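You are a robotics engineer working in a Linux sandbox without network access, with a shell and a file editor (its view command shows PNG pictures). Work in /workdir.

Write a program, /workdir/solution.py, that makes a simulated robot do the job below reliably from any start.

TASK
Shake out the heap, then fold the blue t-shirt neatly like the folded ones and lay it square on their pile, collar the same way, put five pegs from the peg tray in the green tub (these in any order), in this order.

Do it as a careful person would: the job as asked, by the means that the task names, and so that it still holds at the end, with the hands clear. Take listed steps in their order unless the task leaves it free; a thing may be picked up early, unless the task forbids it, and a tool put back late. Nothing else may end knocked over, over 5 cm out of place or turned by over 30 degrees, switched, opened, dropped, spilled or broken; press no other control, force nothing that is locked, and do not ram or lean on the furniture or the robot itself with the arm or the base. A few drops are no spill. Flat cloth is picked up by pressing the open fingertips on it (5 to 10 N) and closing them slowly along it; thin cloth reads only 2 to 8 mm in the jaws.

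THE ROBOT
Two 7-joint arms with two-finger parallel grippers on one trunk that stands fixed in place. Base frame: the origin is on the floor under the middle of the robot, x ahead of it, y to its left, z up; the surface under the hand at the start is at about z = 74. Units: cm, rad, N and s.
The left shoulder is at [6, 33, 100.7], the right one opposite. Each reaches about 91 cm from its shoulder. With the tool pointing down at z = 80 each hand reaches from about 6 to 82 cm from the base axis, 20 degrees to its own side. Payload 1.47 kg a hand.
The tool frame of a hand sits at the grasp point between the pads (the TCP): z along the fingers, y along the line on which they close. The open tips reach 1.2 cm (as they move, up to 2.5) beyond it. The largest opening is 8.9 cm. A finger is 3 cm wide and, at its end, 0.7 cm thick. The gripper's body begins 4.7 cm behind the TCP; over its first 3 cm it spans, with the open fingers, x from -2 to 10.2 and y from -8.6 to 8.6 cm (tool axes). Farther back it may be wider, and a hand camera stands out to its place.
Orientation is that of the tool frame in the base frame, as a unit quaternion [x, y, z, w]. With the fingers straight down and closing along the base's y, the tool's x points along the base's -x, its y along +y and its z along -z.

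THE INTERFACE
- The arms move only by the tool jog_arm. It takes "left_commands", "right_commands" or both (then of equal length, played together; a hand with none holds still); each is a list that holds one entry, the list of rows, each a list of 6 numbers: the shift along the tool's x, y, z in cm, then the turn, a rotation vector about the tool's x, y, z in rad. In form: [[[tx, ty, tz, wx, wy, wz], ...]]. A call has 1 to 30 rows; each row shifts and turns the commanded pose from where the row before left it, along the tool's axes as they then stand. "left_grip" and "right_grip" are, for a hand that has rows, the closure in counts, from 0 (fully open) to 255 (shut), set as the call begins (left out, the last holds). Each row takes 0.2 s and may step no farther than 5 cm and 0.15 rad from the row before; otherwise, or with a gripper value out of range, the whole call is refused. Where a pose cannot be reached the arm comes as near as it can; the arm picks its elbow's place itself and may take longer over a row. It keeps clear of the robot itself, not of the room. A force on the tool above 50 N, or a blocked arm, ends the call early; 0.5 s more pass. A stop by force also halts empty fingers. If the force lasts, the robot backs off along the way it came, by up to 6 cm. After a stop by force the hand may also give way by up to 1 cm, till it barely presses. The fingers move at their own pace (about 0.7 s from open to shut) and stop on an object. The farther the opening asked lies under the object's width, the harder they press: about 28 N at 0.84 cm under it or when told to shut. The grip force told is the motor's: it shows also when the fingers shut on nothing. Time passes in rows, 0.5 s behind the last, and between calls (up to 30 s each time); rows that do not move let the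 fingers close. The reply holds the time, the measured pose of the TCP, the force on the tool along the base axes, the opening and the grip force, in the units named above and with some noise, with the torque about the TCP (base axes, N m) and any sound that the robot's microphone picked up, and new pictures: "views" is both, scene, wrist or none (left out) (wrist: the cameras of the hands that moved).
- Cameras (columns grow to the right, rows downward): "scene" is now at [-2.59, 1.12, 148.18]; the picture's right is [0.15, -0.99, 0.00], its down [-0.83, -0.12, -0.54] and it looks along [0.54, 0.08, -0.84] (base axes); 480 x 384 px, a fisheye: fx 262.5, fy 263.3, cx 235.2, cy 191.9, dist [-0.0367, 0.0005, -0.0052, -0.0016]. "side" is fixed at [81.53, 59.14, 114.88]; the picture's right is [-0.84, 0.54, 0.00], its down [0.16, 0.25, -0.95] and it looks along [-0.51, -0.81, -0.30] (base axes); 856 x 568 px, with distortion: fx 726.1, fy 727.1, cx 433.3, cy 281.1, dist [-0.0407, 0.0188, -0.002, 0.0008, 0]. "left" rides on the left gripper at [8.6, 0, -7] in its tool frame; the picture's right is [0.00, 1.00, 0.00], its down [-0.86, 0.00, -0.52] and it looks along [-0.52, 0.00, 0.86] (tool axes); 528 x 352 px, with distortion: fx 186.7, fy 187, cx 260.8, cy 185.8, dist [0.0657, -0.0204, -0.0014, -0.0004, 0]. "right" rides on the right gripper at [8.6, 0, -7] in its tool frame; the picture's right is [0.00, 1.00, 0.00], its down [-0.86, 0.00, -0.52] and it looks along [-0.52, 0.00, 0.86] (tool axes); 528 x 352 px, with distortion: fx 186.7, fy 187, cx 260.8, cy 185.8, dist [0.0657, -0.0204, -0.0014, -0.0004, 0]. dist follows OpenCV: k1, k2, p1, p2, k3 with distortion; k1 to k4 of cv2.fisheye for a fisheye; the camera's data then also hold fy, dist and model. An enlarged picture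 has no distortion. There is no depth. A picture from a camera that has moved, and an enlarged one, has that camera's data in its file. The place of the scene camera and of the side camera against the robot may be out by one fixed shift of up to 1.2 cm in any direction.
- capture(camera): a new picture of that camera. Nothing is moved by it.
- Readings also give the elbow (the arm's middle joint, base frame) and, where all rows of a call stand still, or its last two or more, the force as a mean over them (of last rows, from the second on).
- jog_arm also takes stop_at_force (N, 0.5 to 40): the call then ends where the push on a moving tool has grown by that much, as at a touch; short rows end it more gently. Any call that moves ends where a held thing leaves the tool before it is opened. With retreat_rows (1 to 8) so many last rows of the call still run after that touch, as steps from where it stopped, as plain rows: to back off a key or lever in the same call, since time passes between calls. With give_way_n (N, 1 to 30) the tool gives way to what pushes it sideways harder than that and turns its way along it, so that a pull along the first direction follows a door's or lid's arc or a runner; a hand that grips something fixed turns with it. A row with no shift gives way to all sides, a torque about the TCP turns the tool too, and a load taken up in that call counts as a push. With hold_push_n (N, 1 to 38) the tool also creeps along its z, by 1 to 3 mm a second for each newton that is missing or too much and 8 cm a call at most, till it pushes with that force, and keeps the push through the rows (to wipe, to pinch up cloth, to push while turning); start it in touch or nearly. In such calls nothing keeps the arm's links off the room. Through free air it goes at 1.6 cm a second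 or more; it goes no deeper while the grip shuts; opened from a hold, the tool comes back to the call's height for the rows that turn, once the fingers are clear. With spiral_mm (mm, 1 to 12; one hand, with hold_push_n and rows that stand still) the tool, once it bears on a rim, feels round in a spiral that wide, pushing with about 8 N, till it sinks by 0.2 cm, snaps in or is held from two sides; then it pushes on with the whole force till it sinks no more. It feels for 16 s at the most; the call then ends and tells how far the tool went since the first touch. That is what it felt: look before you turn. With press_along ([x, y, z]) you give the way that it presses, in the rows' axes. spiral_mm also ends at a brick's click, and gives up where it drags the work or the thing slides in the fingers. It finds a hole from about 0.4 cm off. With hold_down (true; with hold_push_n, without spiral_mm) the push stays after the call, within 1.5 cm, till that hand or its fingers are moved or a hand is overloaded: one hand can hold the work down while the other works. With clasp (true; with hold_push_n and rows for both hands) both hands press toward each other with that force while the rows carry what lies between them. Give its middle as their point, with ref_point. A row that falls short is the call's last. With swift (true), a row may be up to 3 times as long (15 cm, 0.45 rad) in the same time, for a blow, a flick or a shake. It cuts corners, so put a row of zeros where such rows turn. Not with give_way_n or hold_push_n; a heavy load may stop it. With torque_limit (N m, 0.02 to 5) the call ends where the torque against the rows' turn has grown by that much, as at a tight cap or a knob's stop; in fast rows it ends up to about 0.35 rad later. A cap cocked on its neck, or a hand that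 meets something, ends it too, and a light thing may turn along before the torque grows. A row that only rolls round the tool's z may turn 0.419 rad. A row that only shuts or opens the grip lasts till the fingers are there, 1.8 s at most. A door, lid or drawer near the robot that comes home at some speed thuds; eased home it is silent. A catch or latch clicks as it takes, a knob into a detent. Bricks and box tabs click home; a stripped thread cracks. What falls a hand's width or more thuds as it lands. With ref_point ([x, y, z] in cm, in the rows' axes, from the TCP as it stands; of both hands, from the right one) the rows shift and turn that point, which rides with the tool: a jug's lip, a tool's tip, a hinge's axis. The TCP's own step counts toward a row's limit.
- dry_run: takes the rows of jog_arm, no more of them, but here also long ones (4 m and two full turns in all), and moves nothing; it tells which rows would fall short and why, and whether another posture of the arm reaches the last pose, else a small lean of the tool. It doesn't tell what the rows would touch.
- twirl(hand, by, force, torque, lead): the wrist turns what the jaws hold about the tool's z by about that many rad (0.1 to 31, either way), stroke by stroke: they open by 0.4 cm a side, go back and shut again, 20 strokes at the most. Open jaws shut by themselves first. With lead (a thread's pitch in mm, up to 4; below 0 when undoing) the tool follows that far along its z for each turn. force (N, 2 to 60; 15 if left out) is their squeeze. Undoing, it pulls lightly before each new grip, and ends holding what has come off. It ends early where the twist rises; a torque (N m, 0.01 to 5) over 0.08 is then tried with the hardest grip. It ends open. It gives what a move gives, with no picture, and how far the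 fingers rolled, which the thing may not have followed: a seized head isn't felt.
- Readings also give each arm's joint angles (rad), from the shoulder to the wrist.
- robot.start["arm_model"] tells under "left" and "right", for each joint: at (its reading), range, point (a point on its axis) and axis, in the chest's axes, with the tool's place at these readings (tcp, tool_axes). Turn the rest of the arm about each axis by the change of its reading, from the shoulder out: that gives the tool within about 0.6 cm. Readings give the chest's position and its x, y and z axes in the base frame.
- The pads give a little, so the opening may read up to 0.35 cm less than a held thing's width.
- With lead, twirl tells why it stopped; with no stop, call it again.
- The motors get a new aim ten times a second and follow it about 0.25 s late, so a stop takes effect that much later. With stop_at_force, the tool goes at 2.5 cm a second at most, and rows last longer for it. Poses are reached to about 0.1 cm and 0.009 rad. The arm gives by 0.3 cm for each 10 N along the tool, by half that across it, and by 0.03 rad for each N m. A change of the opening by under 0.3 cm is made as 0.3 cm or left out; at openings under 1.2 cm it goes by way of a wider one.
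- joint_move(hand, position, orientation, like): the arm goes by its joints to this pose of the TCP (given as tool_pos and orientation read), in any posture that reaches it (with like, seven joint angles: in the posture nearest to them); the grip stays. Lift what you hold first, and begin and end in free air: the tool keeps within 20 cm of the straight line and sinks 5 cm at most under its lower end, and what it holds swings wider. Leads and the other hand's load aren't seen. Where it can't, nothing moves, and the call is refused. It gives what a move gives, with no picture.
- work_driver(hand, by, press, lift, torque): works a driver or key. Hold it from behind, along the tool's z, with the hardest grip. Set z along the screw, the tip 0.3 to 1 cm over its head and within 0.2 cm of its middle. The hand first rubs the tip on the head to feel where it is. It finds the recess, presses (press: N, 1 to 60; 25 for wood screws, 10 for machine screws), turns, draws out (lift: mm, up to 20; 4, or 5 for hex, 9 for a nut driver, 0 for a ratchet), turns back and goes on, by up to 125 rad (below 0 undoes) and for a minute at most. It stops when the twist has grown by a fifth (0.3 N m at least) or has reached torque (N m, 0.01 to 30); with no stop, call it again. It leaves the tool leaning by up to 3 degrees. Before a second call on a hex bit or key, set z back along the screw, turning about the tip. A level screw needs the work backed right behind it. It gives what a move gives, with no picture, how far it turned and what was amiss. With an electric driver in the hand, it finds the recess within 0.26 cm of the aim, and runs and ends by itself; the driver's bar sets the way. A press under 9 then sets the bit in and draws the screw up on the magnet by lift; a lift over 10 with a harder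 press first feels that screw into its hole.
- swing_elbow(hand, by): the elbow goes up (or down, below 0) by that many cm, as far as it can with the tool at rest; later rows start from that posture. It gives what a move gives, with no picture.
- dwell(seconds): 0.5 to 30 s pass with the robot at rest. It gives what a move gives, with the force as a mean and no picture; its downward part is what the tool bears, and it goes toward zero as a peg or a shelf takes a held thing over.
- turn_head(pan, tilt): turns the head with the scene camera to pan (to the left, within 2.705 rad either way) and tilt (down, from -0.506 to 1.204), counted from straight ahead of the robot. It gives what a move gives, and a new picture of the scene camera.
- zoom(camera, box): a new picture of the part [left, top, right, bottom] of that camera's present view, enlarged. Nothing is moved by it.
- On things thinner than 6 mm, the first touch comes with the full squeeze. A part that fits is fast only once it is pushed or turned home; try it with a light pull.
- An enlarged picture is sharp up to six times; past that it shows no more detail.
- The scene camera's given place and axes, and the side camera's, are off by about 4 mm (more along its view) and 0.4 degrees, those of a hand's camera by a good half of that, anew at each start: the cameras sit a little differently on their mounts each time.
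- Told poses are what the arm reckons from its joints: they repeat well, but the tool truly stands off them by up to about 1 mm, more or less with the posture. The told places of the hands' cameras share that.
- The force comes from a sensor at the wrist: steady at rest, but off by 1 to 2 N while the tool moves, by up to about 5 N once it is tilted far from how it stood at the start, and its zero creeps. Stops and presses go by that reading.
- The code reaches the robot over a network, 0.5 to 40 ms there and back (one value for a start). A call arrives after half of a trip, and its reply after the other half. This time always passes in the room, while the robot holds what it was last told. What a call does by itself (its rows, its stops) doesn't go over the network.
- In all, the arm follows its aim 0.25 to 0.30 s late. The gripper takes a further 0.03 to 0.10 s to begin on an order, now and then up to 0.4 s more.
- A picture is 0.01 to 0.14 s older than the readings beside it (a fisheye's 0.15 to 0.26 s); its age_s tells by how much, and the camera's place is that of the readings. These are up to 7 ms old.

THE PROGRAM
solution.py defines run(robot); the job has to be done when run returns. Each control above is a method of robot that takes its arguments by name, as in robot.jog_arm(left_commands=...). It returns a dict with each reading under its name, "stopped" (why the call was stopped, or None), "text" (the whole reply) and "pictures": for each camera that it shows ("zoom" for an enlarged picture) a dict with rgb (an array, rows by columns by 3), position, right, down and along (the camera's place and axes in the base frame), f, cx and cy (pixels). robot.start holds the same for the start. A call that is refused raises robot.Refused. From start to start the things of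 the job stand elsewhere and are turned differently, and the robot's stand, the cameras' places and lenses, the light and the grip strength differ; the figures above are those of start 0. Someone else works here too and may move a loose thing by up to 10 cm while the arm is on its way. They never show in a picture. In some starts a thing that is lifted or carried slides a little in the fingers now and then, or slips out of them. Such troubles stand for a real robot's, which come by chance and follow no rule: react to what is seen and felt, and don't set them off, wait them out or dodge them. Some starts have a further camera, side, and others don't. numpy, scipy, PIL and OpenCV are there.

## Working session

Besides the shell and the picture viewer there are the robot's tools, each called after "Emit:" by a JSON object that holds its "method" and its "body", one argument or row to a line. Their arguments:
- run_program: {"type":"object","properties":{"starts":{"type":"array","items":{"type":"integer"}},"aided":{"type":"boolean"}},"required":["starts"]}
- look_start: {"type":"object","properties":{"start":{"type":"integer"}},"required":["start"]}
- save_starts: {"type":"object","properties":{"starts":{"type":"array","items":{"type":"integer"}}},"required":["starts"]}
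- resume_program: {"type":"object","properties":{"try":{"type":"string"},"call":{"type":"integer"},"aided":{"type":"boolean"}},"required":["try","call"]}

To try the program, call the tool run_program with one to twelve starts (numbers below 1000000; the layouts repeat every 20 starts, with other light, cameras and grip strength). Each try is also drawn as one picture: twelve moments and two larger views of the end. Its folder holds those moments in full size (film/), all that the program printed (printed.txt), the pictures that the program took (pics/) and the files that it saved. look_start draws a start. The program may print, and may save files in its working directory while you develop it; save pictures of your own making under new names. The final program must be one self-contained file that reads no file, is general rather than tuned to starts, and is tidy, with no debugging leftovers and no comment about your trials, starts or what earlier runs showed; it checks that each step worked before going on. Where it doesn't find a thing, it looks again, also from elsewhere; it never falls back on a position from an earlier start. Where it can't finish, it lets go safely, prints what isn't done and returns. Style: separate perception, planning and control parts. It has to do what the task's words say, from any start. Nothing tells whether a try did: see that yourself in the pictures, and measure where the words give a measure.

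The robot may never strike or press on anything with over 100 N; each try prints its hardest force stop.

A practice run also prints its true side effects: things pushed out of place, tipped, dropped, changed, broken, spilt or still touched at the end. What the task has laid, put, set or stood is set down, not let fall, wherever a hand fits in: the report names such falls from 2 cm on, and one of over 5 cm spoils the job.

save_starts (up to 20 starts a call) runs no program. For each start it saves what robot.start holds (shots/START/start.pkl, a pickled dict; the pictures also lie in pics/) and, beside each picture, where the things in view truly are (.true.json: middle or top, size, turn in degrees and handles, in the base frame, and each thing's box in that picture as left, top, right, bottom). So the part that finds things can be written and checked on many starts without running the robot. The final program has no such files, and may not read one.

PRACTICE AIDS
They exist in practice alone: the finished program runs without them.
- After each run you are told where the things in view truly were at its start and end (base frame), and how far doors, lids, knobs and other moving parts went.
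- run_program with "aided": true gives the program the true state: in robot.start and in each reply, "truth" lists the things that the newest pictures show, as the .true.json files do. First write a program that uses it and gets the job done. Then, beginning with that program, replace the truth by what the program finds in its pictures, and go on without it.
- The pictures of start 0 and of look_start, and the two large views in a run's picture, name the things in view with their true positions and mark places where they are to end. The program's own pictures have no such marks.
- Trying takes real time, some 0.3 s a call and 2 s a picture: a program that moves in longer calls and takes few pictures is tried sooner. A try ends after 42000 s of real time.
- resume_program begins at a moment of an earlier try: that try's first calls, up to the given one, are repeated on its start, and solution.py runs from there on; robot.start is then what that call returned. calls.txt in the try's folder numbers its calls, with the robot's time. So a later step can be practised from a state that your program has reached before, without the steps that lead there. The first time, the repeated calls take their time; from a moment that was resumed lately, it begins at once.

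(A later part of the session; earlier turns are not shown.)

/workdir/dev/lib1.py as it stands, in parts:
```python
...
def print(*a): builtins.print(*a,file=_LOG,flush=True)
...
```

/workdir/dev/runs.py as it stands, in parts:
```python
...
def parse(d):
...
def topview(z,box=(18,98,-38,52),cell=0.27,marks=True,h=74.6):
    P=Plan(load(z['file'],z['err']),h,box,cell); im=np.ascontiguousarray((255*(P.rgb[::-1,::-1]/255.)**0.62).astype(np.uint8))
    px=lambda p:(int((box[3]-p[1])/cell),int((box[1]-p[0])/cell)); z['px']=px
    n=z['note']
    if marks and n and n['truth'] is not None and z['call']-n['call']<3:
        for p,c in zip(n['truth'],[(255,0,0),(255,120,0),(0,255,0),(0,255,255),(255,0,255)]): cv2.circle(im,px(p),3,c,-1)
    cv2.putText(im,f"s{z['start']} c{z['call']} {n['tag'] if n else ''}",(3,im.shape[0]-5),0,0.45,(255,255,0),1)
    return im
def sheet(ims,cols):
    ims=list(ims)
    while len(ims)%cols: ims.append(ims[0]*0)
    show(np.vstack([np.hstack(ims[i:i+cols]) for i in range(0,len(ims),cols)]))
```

```bash
cd /workdir && cat dev/off.py dev/mont.py; for k in 10 12 19; do ls runs/029_start$k/pics | grep png | tail -22 | tr '\n' ' '; echo; grep -A1 -E "packet hang|above|touch|\] laid L|stacked" runs/029_start$k/log.txt | tail -10 | cut -c1-250; grep "^{'name" runs/029_start$k/log.txt; done
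```

```text
import json,sys,glob
from PIL import Image
exec(open('/workdir/dev/src/a_head.py').read().replace("open('log.txt', 'w')","sys.stdout"))
for _f in ('b_cam','c_see','d_plan'):
    try: exec(open(f'/workdir/dev/src/{_f}.py').read())
    except FileNotFoundError: pass
def load(f,err=np.zeros(6)):
    d=json.load(open(f[:-4]+'.json')); d['rgb']=np.array(Image.open(f).convert('RGB')); return Picture(d,err)
def show(rgb,f='/workdir/tmp/a.png'): Image.fromarray(rgb).save(f)
import sys,cv2,numpy as np,glob
# mont.py cols cellw files...
cols=int(sys.argv[1]); w=int(sys.argv[2]); fs=sys.argv[3:]
ims=[]
for f in fs:
    im=cv2.imread(f)
    if im is None: continue
    im=cv2.resize(im,(w,int(im.shape[0]*w/im.shape[1])),interpolation=cv2.INTER_AREA)
    p=f.split('/'); cv2.putText(im,(p[-3].replace('_start','s')+' ' if len(p)>2 else '')+p[-1][:-4],(3,12),0,0.4,(0,255,255),1); ims.append(im)
rows=[]
for i in range(0,len(ims),cols):
    g=ims[i:i+cols]; h=max(x.shape[0] for x in g); R=np.zeros((h,w*cols,3),np.uint8)
    for j,x in enumerate(g): R[:x.shape[0],j*w:j*w+w]=x
    rows.append(R)
cv2.imwrite('/workdir/tmp/a.png',np.vstack(rows))
172_zoom.png 174_zoom.png 181_zoom.png 183_left.png 193_left.png 195_zoom.png 206_scene.png 208_scene.png 210_scene.png 218_left.png 219_zoom.png 220_side.png 231_right.png 237_right.png 244_right.png 250_right.png 256_right.png 263_right.png 269_right.png 276_right.png 282_right.png 288_right.png 
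[170 319.3s 5065] packet hang L [ 43.7  19.3 119.5] 0.38 [ 0.1 -0.2 -0.3] R [ 46.8  -5.2 119.5] 0.59 [ 0.1  0.4 -0.2] j1j3 [0.2 0.1] [0.3 0.4]
      hem [[42.4, 10.9, 91.8], [38.9, 1.1, 93.0]] slv [[41.4, -1.6, 98.2], [37.9, 14.1, 97.4]] neck [44.8, 5.0, 84.6] open 0.08 top 122.3
[172 325.2s 5178] above L [ 60.9  57.3 119. ] 0.35 [ 0.4 -0.1 -0.1] R [ 63.5  32.5 119. ] 0.49 [ 0.3  0.4 -0.6] j1j3 [-0.2 -0.2] [0.7 0.3]
      hem [[59.9, 50.1, 90.5], [56.9, 41.1, 93.6]] slv [[58.8, 37.7, 98.7], [55.6, 54.1, 96.2]] neck [63.2, 43.6, 84.2] open 0.08 top 121.7
[174 327.6s 5220] touch L [ 53.3  56.4 109.4] 0.35 [0.1 0.1 0. ] R [ 56.   31.7 109.5] 0.49 [ 0.3  0.2 -0.4] j1j3 [-0.3 -0.2] [0.7 0.4]
      hem [[50.2, 46.5, 81.9], [49.6, 37.1, 83.0]] slv [[51.7, 34.7, 88.6], [47.7, 52.6, 87.0]] neck [60.7, 42.1, 78.7] open 0.1 top 112.6
[176 332.4s 5330] laid L [26.7 53.7 80.5] 0.35 [ 0.5 -0.1  1.4] R [27.5 28.8 80.5] 0.45 [1.4 0.8 2.2] j1j3 [-0.4 -0.4] [1.  0.4]
      hem [[49.2, 47.5, 78.6], [45.4, 36.9, 78.6]] slv [[42.8, 33.2, 78.5], [41.3, 53.6, 78.9]] neck [59.4, 41.9, 78.9] open 0.27 top 82.9
[186 343.8s 5397] stacked L [ 51.3  43.3 110.3] 8.05 [0.  0.1 0.3] R [ 42.  -32.  101.9] 3.25 [0.1 0.2 0.3] j1j3 [-0.1 -0.1] [0. 0.]
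      hem [[49.1, 47.5, 78.7], [45.4, 36.9, 78.6]] slv [[42.8, 33.2, 78.5], [41.3, 53.6, 78.9]] neck [59.4, 41.9, 78.8] open 0.28 top 83.2
{'name': 'blue t-shirt', 'centre': [39.5, 42.4, 79.9], 'corners': [[24.9, 55.4, 80.9], [24.9, 29.2, 79.4], [58.5, 34.8, 80.6], [55.0, 56.8, 79.7]], 'top_z': 83.2, 'own_corners': [[49.1, 47.5, 78.7], [45.4, 36.9, 78.6], [42.8, 33.2, 78.5], [41.3, 53.6, 78.9]], 'lies_open': 0.28, 'neck': [59.4, 41.9, 78.8]} [{'name': 'folded t-shirt', 'centre': [44.3, 42.5, 77.4], 'size': [28.6, 37.2, 2.0], 'yaw': -84.0, 'tilt': 0, 'foot_top_z': [76.5, 78.4]}]
184_zoom.png 191_zoom.png 192_zoom.png 207_left.png 217_left.png 219_zoom.png 229_scene.png 231_scene.png 233_scene.png 241_left.png 242_zoom.png 243_side.png 265_right.png 272_right.png 278_right.png 284_right.png 291_right.png 297_right.png 303_right.png 310_right.png 316_right.png 322_right.png 
[192 370.9s 5707] packet hang L [ 47.4  15.9 118.4] 0.56 [-0.5 -0.3 -0.3] R [ 50.8  -7.6 118.4] 0.56 [ 0.2  0.3 -0.5] j1j3 [0.3 0.1] [0.3 0.3]
      hem [[44.6, 10.9, 89.0], [46.3, -0.9, 91.3]] slv [[43.9, -2.2, 95.2], [44.6, 7.7, 97.2]] neck [49.1, 5.3, 85.3] open 0.08 top 120.6
[194 376.2s 5787] above L [ 63.1  53.9 117.8] 0.53 [-0.4 -0.4  0. ] R [ 63.2  29.6 117.7] 0.49 [-0.1  0.6  0.3] j1j3 [-0.1 -0.2] [0.7 0.3]
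      hem [[60.4, 53.2, 87.7], [57.9, 35.6, 91.3]] slv [[57.3, 29.2, 94.5], [58.7, 49.4, 95.6]] neck [65.3, 43.8, 84.7] open 0.08 top 120.6
[196 378.8s 5822] touch L [ 55.8  54.1 108.2] 0.49 [-0.5 -0.6 -0.4] R [ 55.5  29.8 108.2] 0.49 [ 0.   0.2 -0.1] j1j3 [-0.2 -0.2] [0.7 0.3]
      hem [[54.2, 48.7, 78.6], [49.9, 34.0, 81.5]] slv [[50.4, 28.0, 84.9], [50.7, 47.6, 86.5]] neck [64.1, 43.5, 77.4] open 0.11 top 111.2
[198 383.4s 5900] laid L [28.7 54.2 80.5] 0.53 [ 0.8 -0.6  1.9] R [28.1 30.  80.5] 0.49 [1.7 0.1 2.1] j1j3 [-0.4 -0.4] [1.  0.3]
      hem [[53.4, 48.8, 78.6], [48.0, 33.7, 78.5]] slv [[43.5, 27.7, 77.6], [43.9, 47.4, 78.8]] neck [59.5, 43.3, 78.8] open 0.29 top 82.7
[208 395.9s 5967] stacked L [ 52.1  41.9 110.3] 8.05 [-0.1 -0.2  0. ] R [ 42.1 -31.9 102.1] 3.29 [0.2 0.  0.4] j1j3 [-0.1 -0.1] [0. 0.]
      hem [[53.4, 48.8, 78.6], [48.0, 33.7, 78.6]] slv [[43.6, 27.7, 77.5], [44.0, 47.4, 78.7]] neck [59.6, 43.2, 78.8] open 0.3 top 83.7
{'name': 'blue t-shirt', 'centre': [40.9, 41.7, 79.6], 'corners': [[26.8, 56.1, 80.4], [25.5, 31.1, 79.8], [55.9, 29.1, 78.7], [55.3, 56.7, 80.0]], 'top_z': 83.7, 'own_corners': [[53.4, 48.8, 78.6], [48.0, 33.7, 78.6], [43.6, 27.7, 77.5], [44.0, 47.4, 78.7]], 'lies_open': 0.3, 'neck': [59.6, 43.2, 78.8]} [{'name': 'folded t-shirt', 'centre': [44.8, 42.6, 77.4], 'size': [28.6, 37.2, 2.0], 'yaw': -92.0, 'tilt': 0, 'foot_top_z': [76.5, 78.4]}]
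176_zoom.png 184_zoom.png 185_zoom.png 199_left.png 209_left.png 211_zoom.png 222_scene.png 224_scene.png 226_scene.png 234_left.png 235_zoom.png 236_side.png 247_right.png 253_right.png 260_right.png 266_right.png 272_right.png 279_right.png 285_right.png 291_right.png 298_right.png 304_right.png 
[183 347.4s 5180] packet hang L [ 47.6  16.8 119. ] 0.45 [ 0.5 -0.1 -1.1] R [ 48.8  -6.1 118.8] 0.61 [ 0.4  0.4 -0.9] j1j3 [0.3 0.1] [0.3 0.4]
      hem [[45.9, 9.6, 89.9], [45.5, 0.6, 90.7]] slv [[43.3, 1.1, 97.1], [44.1, 5.8, 97.0]] neck [47.7, 3.0, 84.8] open 0.08 top 121.2
[185 354.2s 5296] above L [ 61.8  55.  118.4] 0.45 [-1.3  1.1 -2.1] R [ 62.6  32.1 118.5] 0.51 [ 0.3 -0.7 -1.2] j1j3 [-0.2 -0.2] [0.7 0.3]
      hem [[61.1, 51.4, 88.2], [59.3, 41.8, 91.5]] slv [[56.3, 35.4, 97.2], [58.5, 47.2, 94.7]] neck [63.9, 42.3, 83.9] open 0.08 top 121.6
[187 356.8s 5342] touch L [ 54.3  54.6 109. ] 0.45 [ 0.1  0.  -0.4] R [ 55.2  31.8 108.8] 0.51 [-0.1 -0.4 -1.6] j1j3 [-0.2 -0.2] [0.7 0.3]
      hem [[54.8, 47.3, 79.3], [53.0, 42.3, 81.5]] slv [[50.1, 35.7, 87.1], [52.0, 44.2, 86.3]] neck [63.3, 42.3, 77.9] open 0.1 top 111.8
[189 361.6s 5450] laid L [28.1 53.6 80.3] 0.45 [0.5 0.  1.9] R [27.2 30.8 80.5] 0.51 [1.3 0.8 1.9] j1j3 [-0.4 -0.4] [1.  0.3]
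      hem [[54.4, 47.6, 78.8], [51.0, 41.5, 78.6]] slv [[43.5, 34.0, 78.5], [44.4, 45.1, 79.2]] neck [59.4, 40.3, 78.6] open 0.26 top 83.0
[199 372.0s 5506] stacked L [ 51.4  43.2 110.2] 8.03 [ 0.3 -0.3  0. ] R [ 42.1 -31.9 102. ] 3.23 [ 0.3  0.  -0.2] j1j3 [-0.1 -0.1] [0. 0.]
      hem [[54.4, 47.6, 78.7], [51.1, 41.5, 78.6]] slv [[43.5, 34.0, 78.5], [44.4, 45.1, 79.2]] neck [59.5, 40.3, 78.6] open 0.27 top 83.1
{'name': 'blue t-shirt', 'centre': [40.7, 41.8, 79.9], 'corners': [[26.4, 54.6, 81.0], [25.8, 29.5, 80.4], [59.9, 32.6, 79.7], [55.0, 56.3, 79.8]], 'top_z': 83.1, 'own_corners': [[54.4, 47.6, 78.7], [51.1, 41.5, 78.6], [43.5, 34.0, 78.5], [44.4, 45.1, 79.2]], 'lies_open': 0.27, 'neck': [59.5, 40.3, 78.6]} [{'name': 'folded t-shirt', 'centre': [44.2, 42.6, 77.4], 'size': [28.6, 37.2, 2.0], 'yaw': -88.0, 'tilt': 0, 'foot_top_z': [76.5, 78.4]}]
```

```bash
cd /workdir && python3 dev/mont.py 3 520 runs/029_start10/pics/{218_left,219_zoom,220_side}.png runs/029_start12/pics/{241_left,242_zoom,243_side}.png runs/029_start19/pics/{234_left,235_zoom,236_side}.png
```

```text
(no output)
```

View /workdir/tmp/a.png

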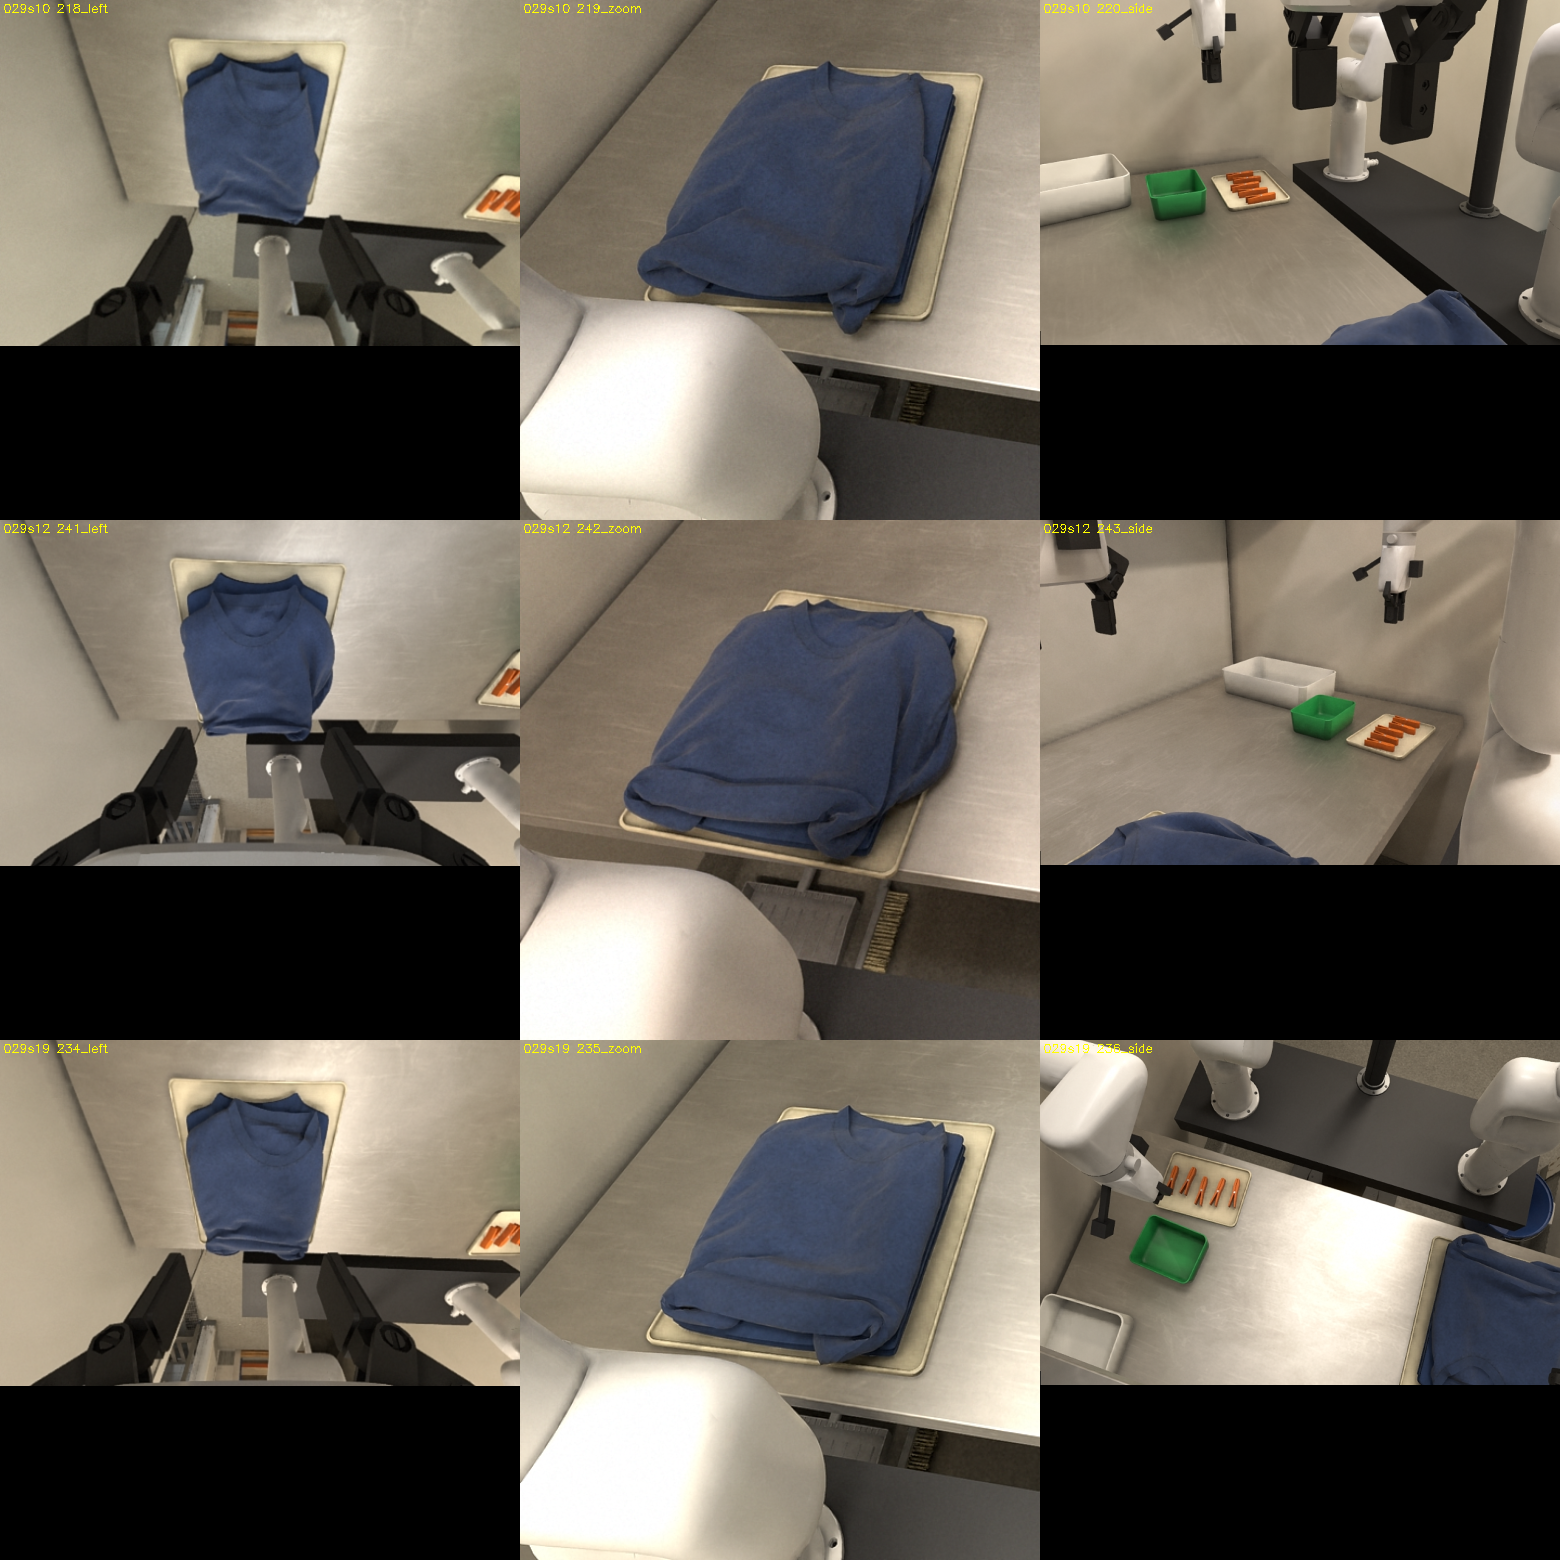

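```bash
cd /workdir && cat > tmp/w1.py <<'EOF'
exec(open('/workdir/dev/off.py').read()); exec(open('/workdir/dev/runs.py').read())
run=sys.argv[1]; tags=sys.argv[2].split(','); ims=[]
for k in map(int,sys.argv[3:]):
    zs,notes=parse(f'/workdir/runs/{run}_start{k}'); seen=set()
    for z in zs:
        n=z['note']
        if n and n['tag'] in tags and n['call'] not in seen and z['call']-n['call']<3:
            seen.add(n['call']); ims.append(topview(z,box=(14,94,-36,52),cell=0.29))
sheet(ims,5)
EOF
python3 tmp/w1.py 029 "hem lay" 8 9 10 11 12 13 15 16 17 18 19
```

```text
(no output)
```

View /workdir/tmp/a.png

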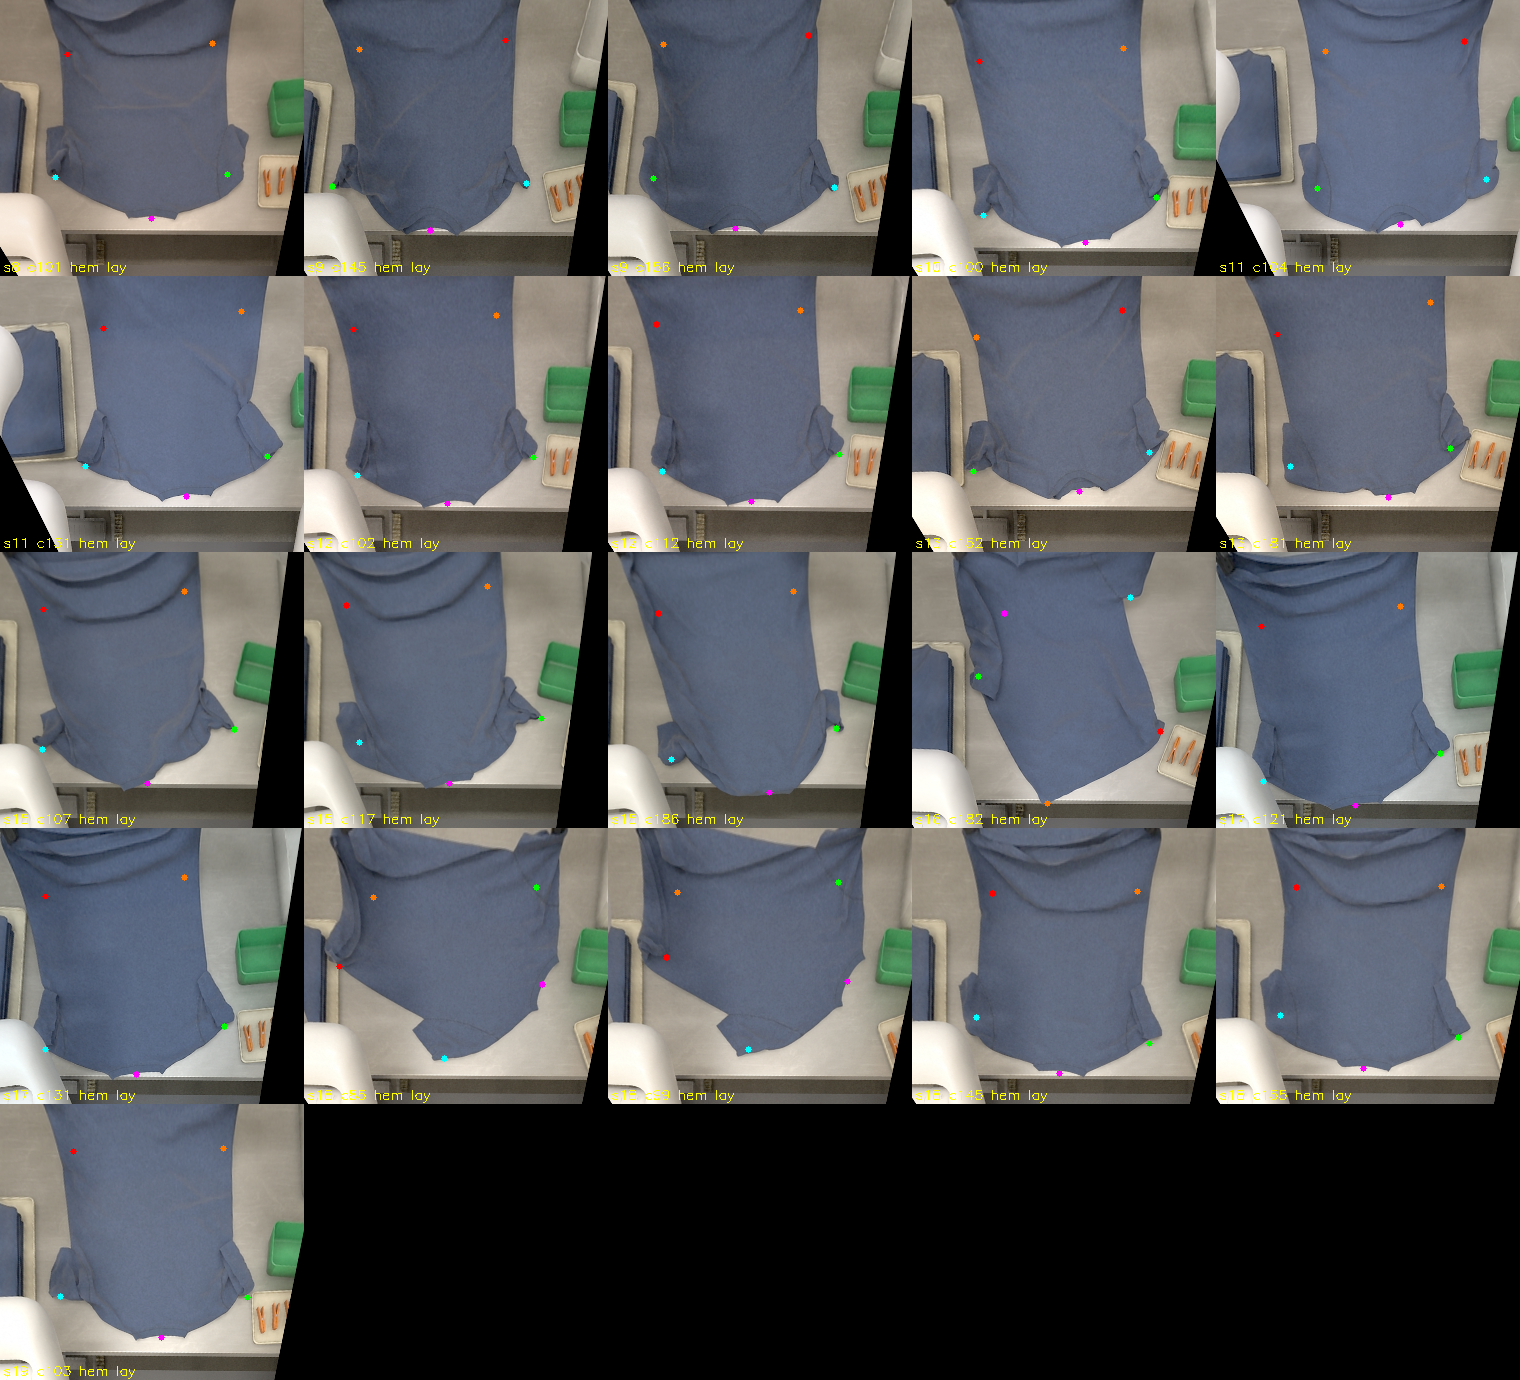

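```bash
cd /workdir && cat > tmp/w2.py <<'EOF'
exec(open('/workdir/dev/off.py').read()); exec(open('/workdir/dev/runs.py').read())
run=sys.argv[1]; tags=sys.argv[2].split(','); ims=[]
for k in map(int,sys.argv[3:]):
    zs,notes=parse(f'/workdir/runs/{run}_start{k}'); row=[]
    for t in tags:
        c=[z for z in zs if z['note'] and z['note']['tag']==t and z['call']-z['note']['call']<3]
        row.append(topview(c[0],box=(16,74,-30,46),cell=0.2,h=75) if c else np.zeros((290,380,3),np.uint8))
    ims+=row
sheet(ims,len(tags))
EOF
python3 tmp/w2.py 029 "crossed,side right,side left,drawn aside" 8 10 11 12 13; cp tmp/a.png tmp/b.png;  python3 tmp/w2.py 029 "crossed,side right,side left,rim" 17 18 19
```

```text
(no output)
```

View /workdir/tmp/b.png

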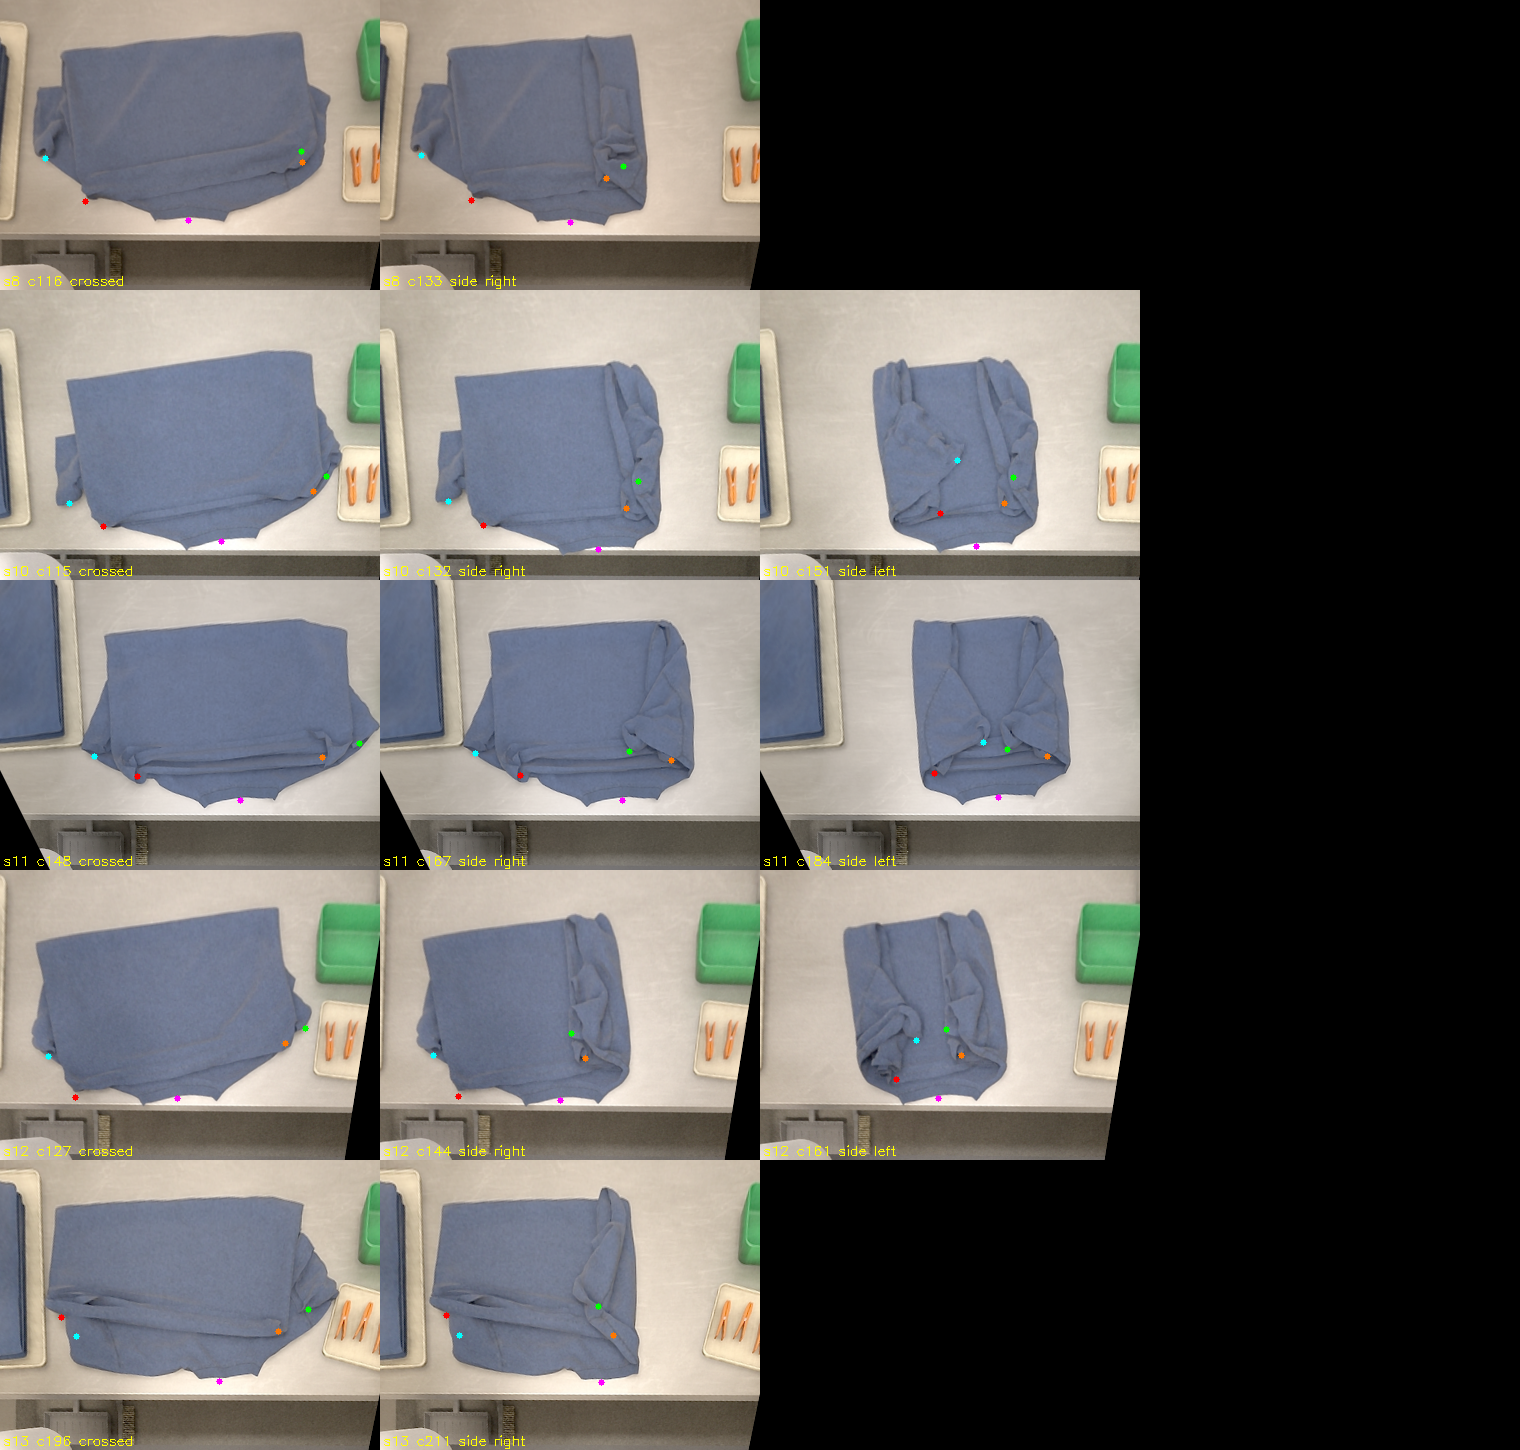

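View /workdir/tmp/a.png

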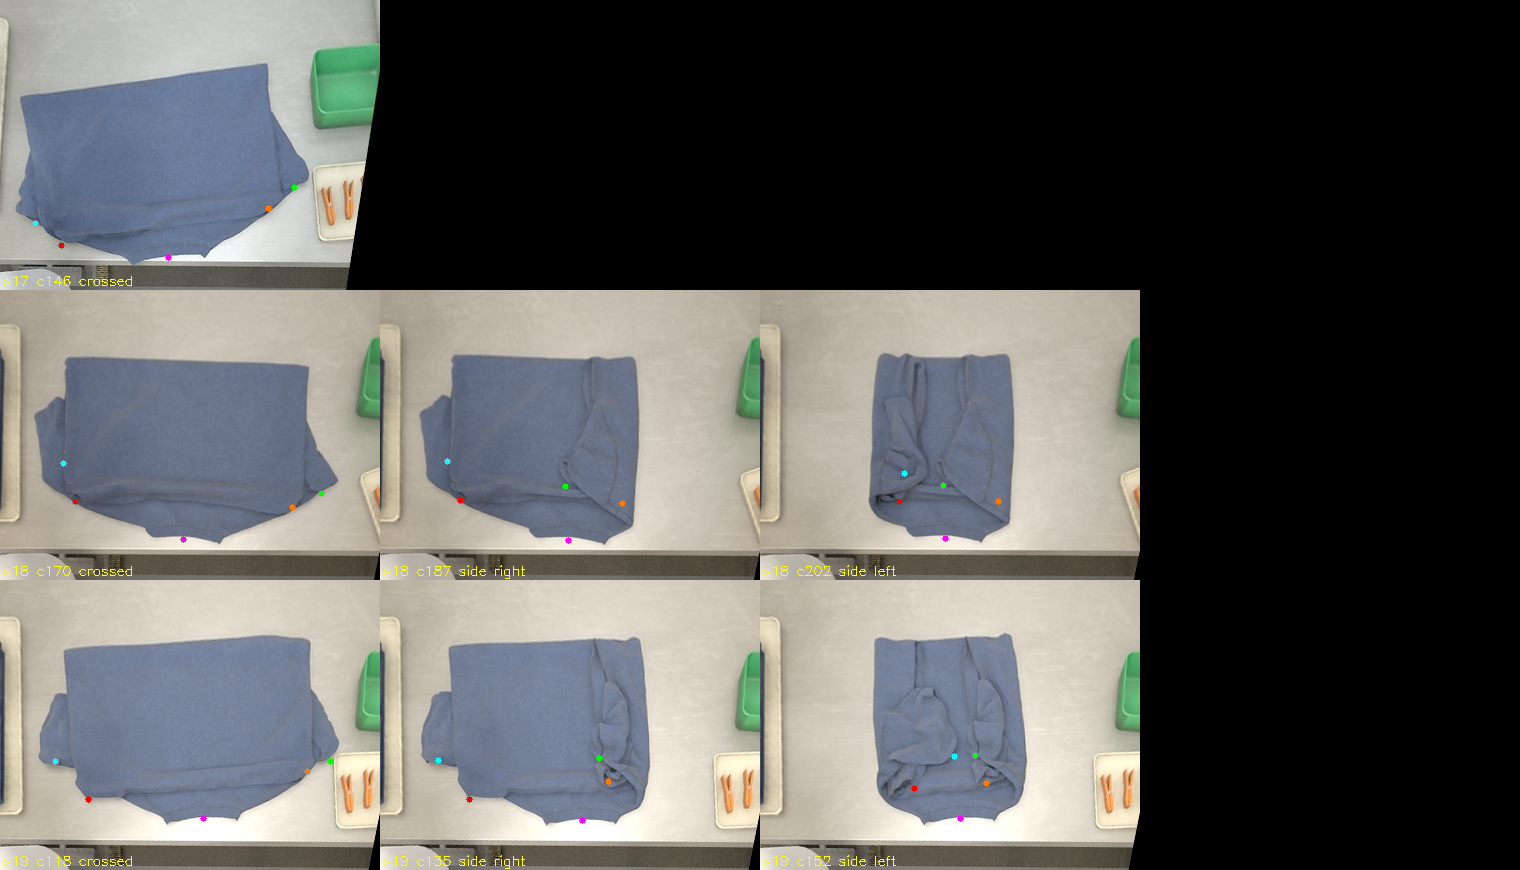

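```bash
cd /workdir && python3 - <<'EOF'
from PIL import Image
import numpy as np
ims=[]
for f in ['runs/029_start19/pics/235_zoom.png','runs/029_start10/pics/219_zoom.png']:
    im=Image.open(f).convert('RGB'); print(im.size); w,h=im.size
    c=im.crop((int(.18*w),int(.35*h),int(.85*w),int(.72*h))).resize((1100,int(1100*.37*h/(.67*w))),Image.LANCZOS)
    ims.append((255*(np.array(c)/255.)**0.6).astype(np.uint8))
row=[]
for n in (222,224,226):
    im=Image.open(f'runs/029_start19/pics/{n}_scene.png').convert('RGB').crop((40,40,240,300)).resize((366,476),Image.LANCZOS); row.append((255*(np.array(im)/255.)**0.7).astype(np.uint8))
r=np.hstack(row); r=np.pad(r,((0,0),(0,1100-r.shape[1]),(0,0)))
Image.fromarray(np.vstack(ims+[r])).save('tmp/a.png')
EOF
```

```text
(480, 480)
(480, 480)
```

View /workdir/tmp/a.png

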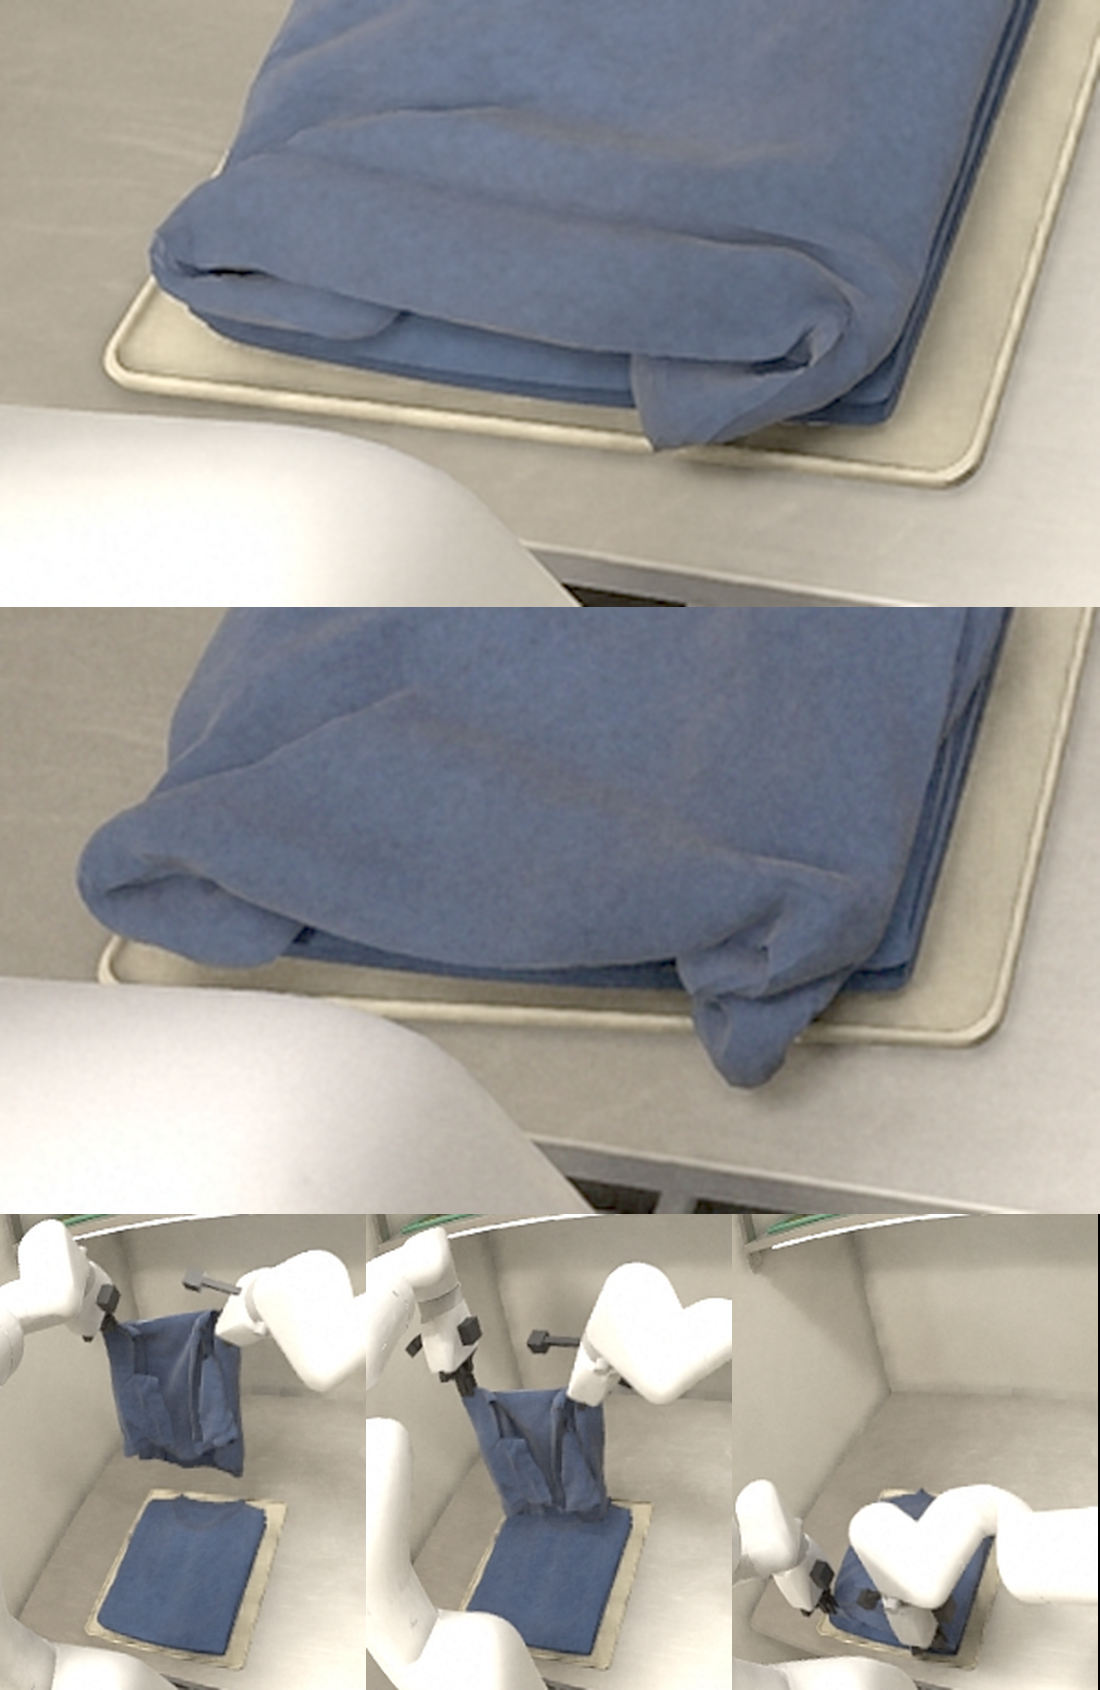

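```bash
cd /workdir && python3 dev/mont.py 3 500 runs/029_start19/pics/{134,155,174}_zoom.png $(ls runs/029_start19/film/* | sed -n '9p') runs/029_start11/pics/$(ls runs/029_start11/pics | grep left.png | sed -n '3p') runs/029_start11/pics/$(ls runs/029_start11/pics | grep left.png | sed -n '4p'); ls runs/029_start11/pics | grep png | tail -32 | tr '\n' ' '; grep -E "SHORT" runs/029_start14/log.txt | head -3 | cut -c150-700;  grep -E "SHORT" runs/029_start14/log.txt | sed -n '7,8p' | cut -c1-700; grep -h "^survey" runs/029_start*/log.txt
```

```text
171_zoom.png 178_zoom.png 187_zoom.png 189_zoom.png 191_zoom.png 199_zoom.png 208_zoom.png 210_zoom.png 218_zoom.png 220_left.png 221_zoom.png 223_left.png 224_zoom.png 226_left.png 227_zoom.png 229_left.png 230_zoom.png 232_left.png 233_zoom.png 235_left.png 236_zoom.png 237_scene.png 241_right.png 247_right.png 254_right.png 260_right.png 266_right.png 273_right.png 279_right.png 285_right.png 292_right.png 298_right.png ft hand out of reach, approached as far as the arm can: row 14 (row 14: the arm is stretched; short by 1.0 cm and 0.035 rad)']
d out of reach, approached as far as the arm can: row 1 (row 1: the arm is stretched; short by 3.2 cm and 0.087 rad)']
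t hand out of reach, approached as far as the arm can: row 14 (row 14: the arm is stretched; short by 1.0 cm and 0.035 rad)']
   SHORT [['left', array([ 48.6,  21.6, 128. ,   0. ,   0. ,   0. ]), array([74.7, 18.4, 85.6]), [0.15, 1.19, 0.14, 0.43, -0.05, 1.56, -1.32]]] ['left hand out of reach, approached as far as the arm can: row 4 (row 4: the arm is stretched; short by 0.3 cm and 0.035 rad)']
   SHORT [['left', array([ 48.1,  21.6, 132. ,   0. ,   0. ,   0. ]), array([75.2, 18.3, 86.2]), [0.17, 1.17, 0.05, 0.44, 0.04, 1.54, -1.35]]] ['left hand out of reach, approached as far as the arm can: row 2 (row 2: the arm is stretched; short by 0.5 cm and 0.052 rad)']
survey edge 22.2 top 78.29 pile <[43.7 58.1] 5.8 [34.9 27.5]> tray <[43.7 58.3] 4.7 [36.9 34. ]> pegs <[ 34.8 -32.3] -1.3 [15.1 21. ]> tub <[ 52.7 -30.6] -2.9 [12.2 15. ]> middle <[22.2  9.2] 0.0 > lane <[29.2  7. ] 5.7 >
survey edge 27.2 top 78.32 pile <[57.7 47.1] 4.8 [34.5 27.2]> tray <[57.7 47.2] 3.6 [36.5 33.8]> pegs <[ 37.  -50.8] -6.2 [14.8 20.7]> tub <[ 55.3 -38.9] 2.6 [12.  14.9]> middle <[27.2 -1. ] 0.0 > lane <[31.7 -2.5] 2.9 >
survey edge 27.0 top 78.27 pile <[52.3 62. ] 0.0 [34.5 27. ]> tray <[52.3 62.3] -1.7 [36.5 33.6]> pegs <[ 38.9 -27.6] -6.6 [15.  20.9]> tub <[ 56.1 -24. ] 0.0 [12.2 14.8]> middle <[27.  14.3] 0.0 > lane <[31.5 12. ] 5.7 >
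survey edge 27.4 top 78.21 pile <[50.3 54.4] 3.1 [34.6 27.3]> tray <[50.3 54.6] 2.0 [36.6 33.6]> pegs <[ 39.3 -30.3] -13.9 [14.9 20.8]> tub <[ 58. -33.] -3.8 [12.  14.9]> middle <[27.4  9.4] 0.0 > lane <[31.9  3.5] 8.6 >
survey edge 27.0 top 78.29 pile <[59.3 63.3] -3.4 [34.3 27.2]> tray <[59.3 63.5] -4.0 [36.3 33.8]> pegs <[ 36.4 -21. ] -2.6 [15.1 20.9]> tub <[ 54.  -26.1] 20.6 [12.3 15.1]> middle <[27.  17.6] 0.0 > lane <[31.5 11.5] 8.6 >
survey edge 26.8 top 78.4 pile <[52.7 63.9] 0.0 [34.1 27. ]> tray <[52.7 64. ] 0.0 [36.1 33.5]> pegs <[ 36.6 -33.9] -10.3 [15.  20.9]> tub <[ 55.4 -23.2] -14.0 [12.  14.9]> middle <[26.8 16.4] 0.0 > lane <[31.3 12. ] 8.6 >
survey edge 22.0 top 78.25 pile <[46.6 53.6] 0.6 [34.3 27. ]> tray <[46.6 53.7] 0.0 [36.3 33.5]> pegs <[ 33.  -31.2] -22.5 [14.9 20.6]> tub <[ 52.9 -31.1] 5.7 [12.  14.8]> middle <[22.  9.] 0.0 > lane <[29.  4.] 5.7 >
survey edge 21.8 top 78.27 pile <[50.6 62.5] -2.4 [34.3 27.4]> tray <[50.6 62.7] -3.5 [36.3 33.6]> pegs <[ 33.9 -27.7] 4.7 [14.7 20.7]> tub <[ 53.9 -23.2] 5.7 [11.8 14.8]> middle <[21.8 14.8] 0.0 > lane <[26.3 11.5] 8.6 >
survey edge 22.0 top 78.19 pile <[45.8 59. ] 0.8 [34.6 27.3]> tray <[45.8 59.2] -0.4 [36.6 33.6]> pegs <[ 33.1 -38.1] 20.1 [14.8 21. ]> tub <[ 53.2 -32.7] -7.1 [11.8 14.8]> middle <[22.   8.8] 0.0 > lane <[26.5  8. ] 0.0 >
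survey edge 22.0 top 78.24 pile <[45.3 58.5] 1.6 [34.8 27.4]> tray <[45.3 58.7] 1.0 [36.8 33.8]> pegs <[ 31.9 -31.4] 3.2 [15.  20.8]> tub <[ 48.6 -32.3] -3.8 [12.2 14.8]> middle <[22.  10.4] 0.0 > lane <[31.5  7.5] 2.9 >
survey edge 27.2 top 78.36 pile <[49.5 59.1] -4.6 [34.7 27.3]> tray <[49.5 59.1] -4.6 [36.7 33.8]> pegs <[ 40.8 -33. ] -0.4 [15.  20.8]> tub <[ 59.7 -32.6] 7.1 [12.  14.9]> middle <[27.2  9.1] 0.0 > lane <[31.7  8.5] 2.9 >
survey edge 27.0 top 78.27 pile <[50.7 62.9] -6.1 [34.1 27. ]> tray <[50.7 63.1] -7.2 [36.1 33.4]> pegs <[ 38.2 -28.4] 13.4 [14.8 20.8]> tub <[ 56.6 -28.6] 0.0 [12.  14.8]> middle <[27.  13.8] 0.0 > lane <[31.5 12. ] 2.9 >
```

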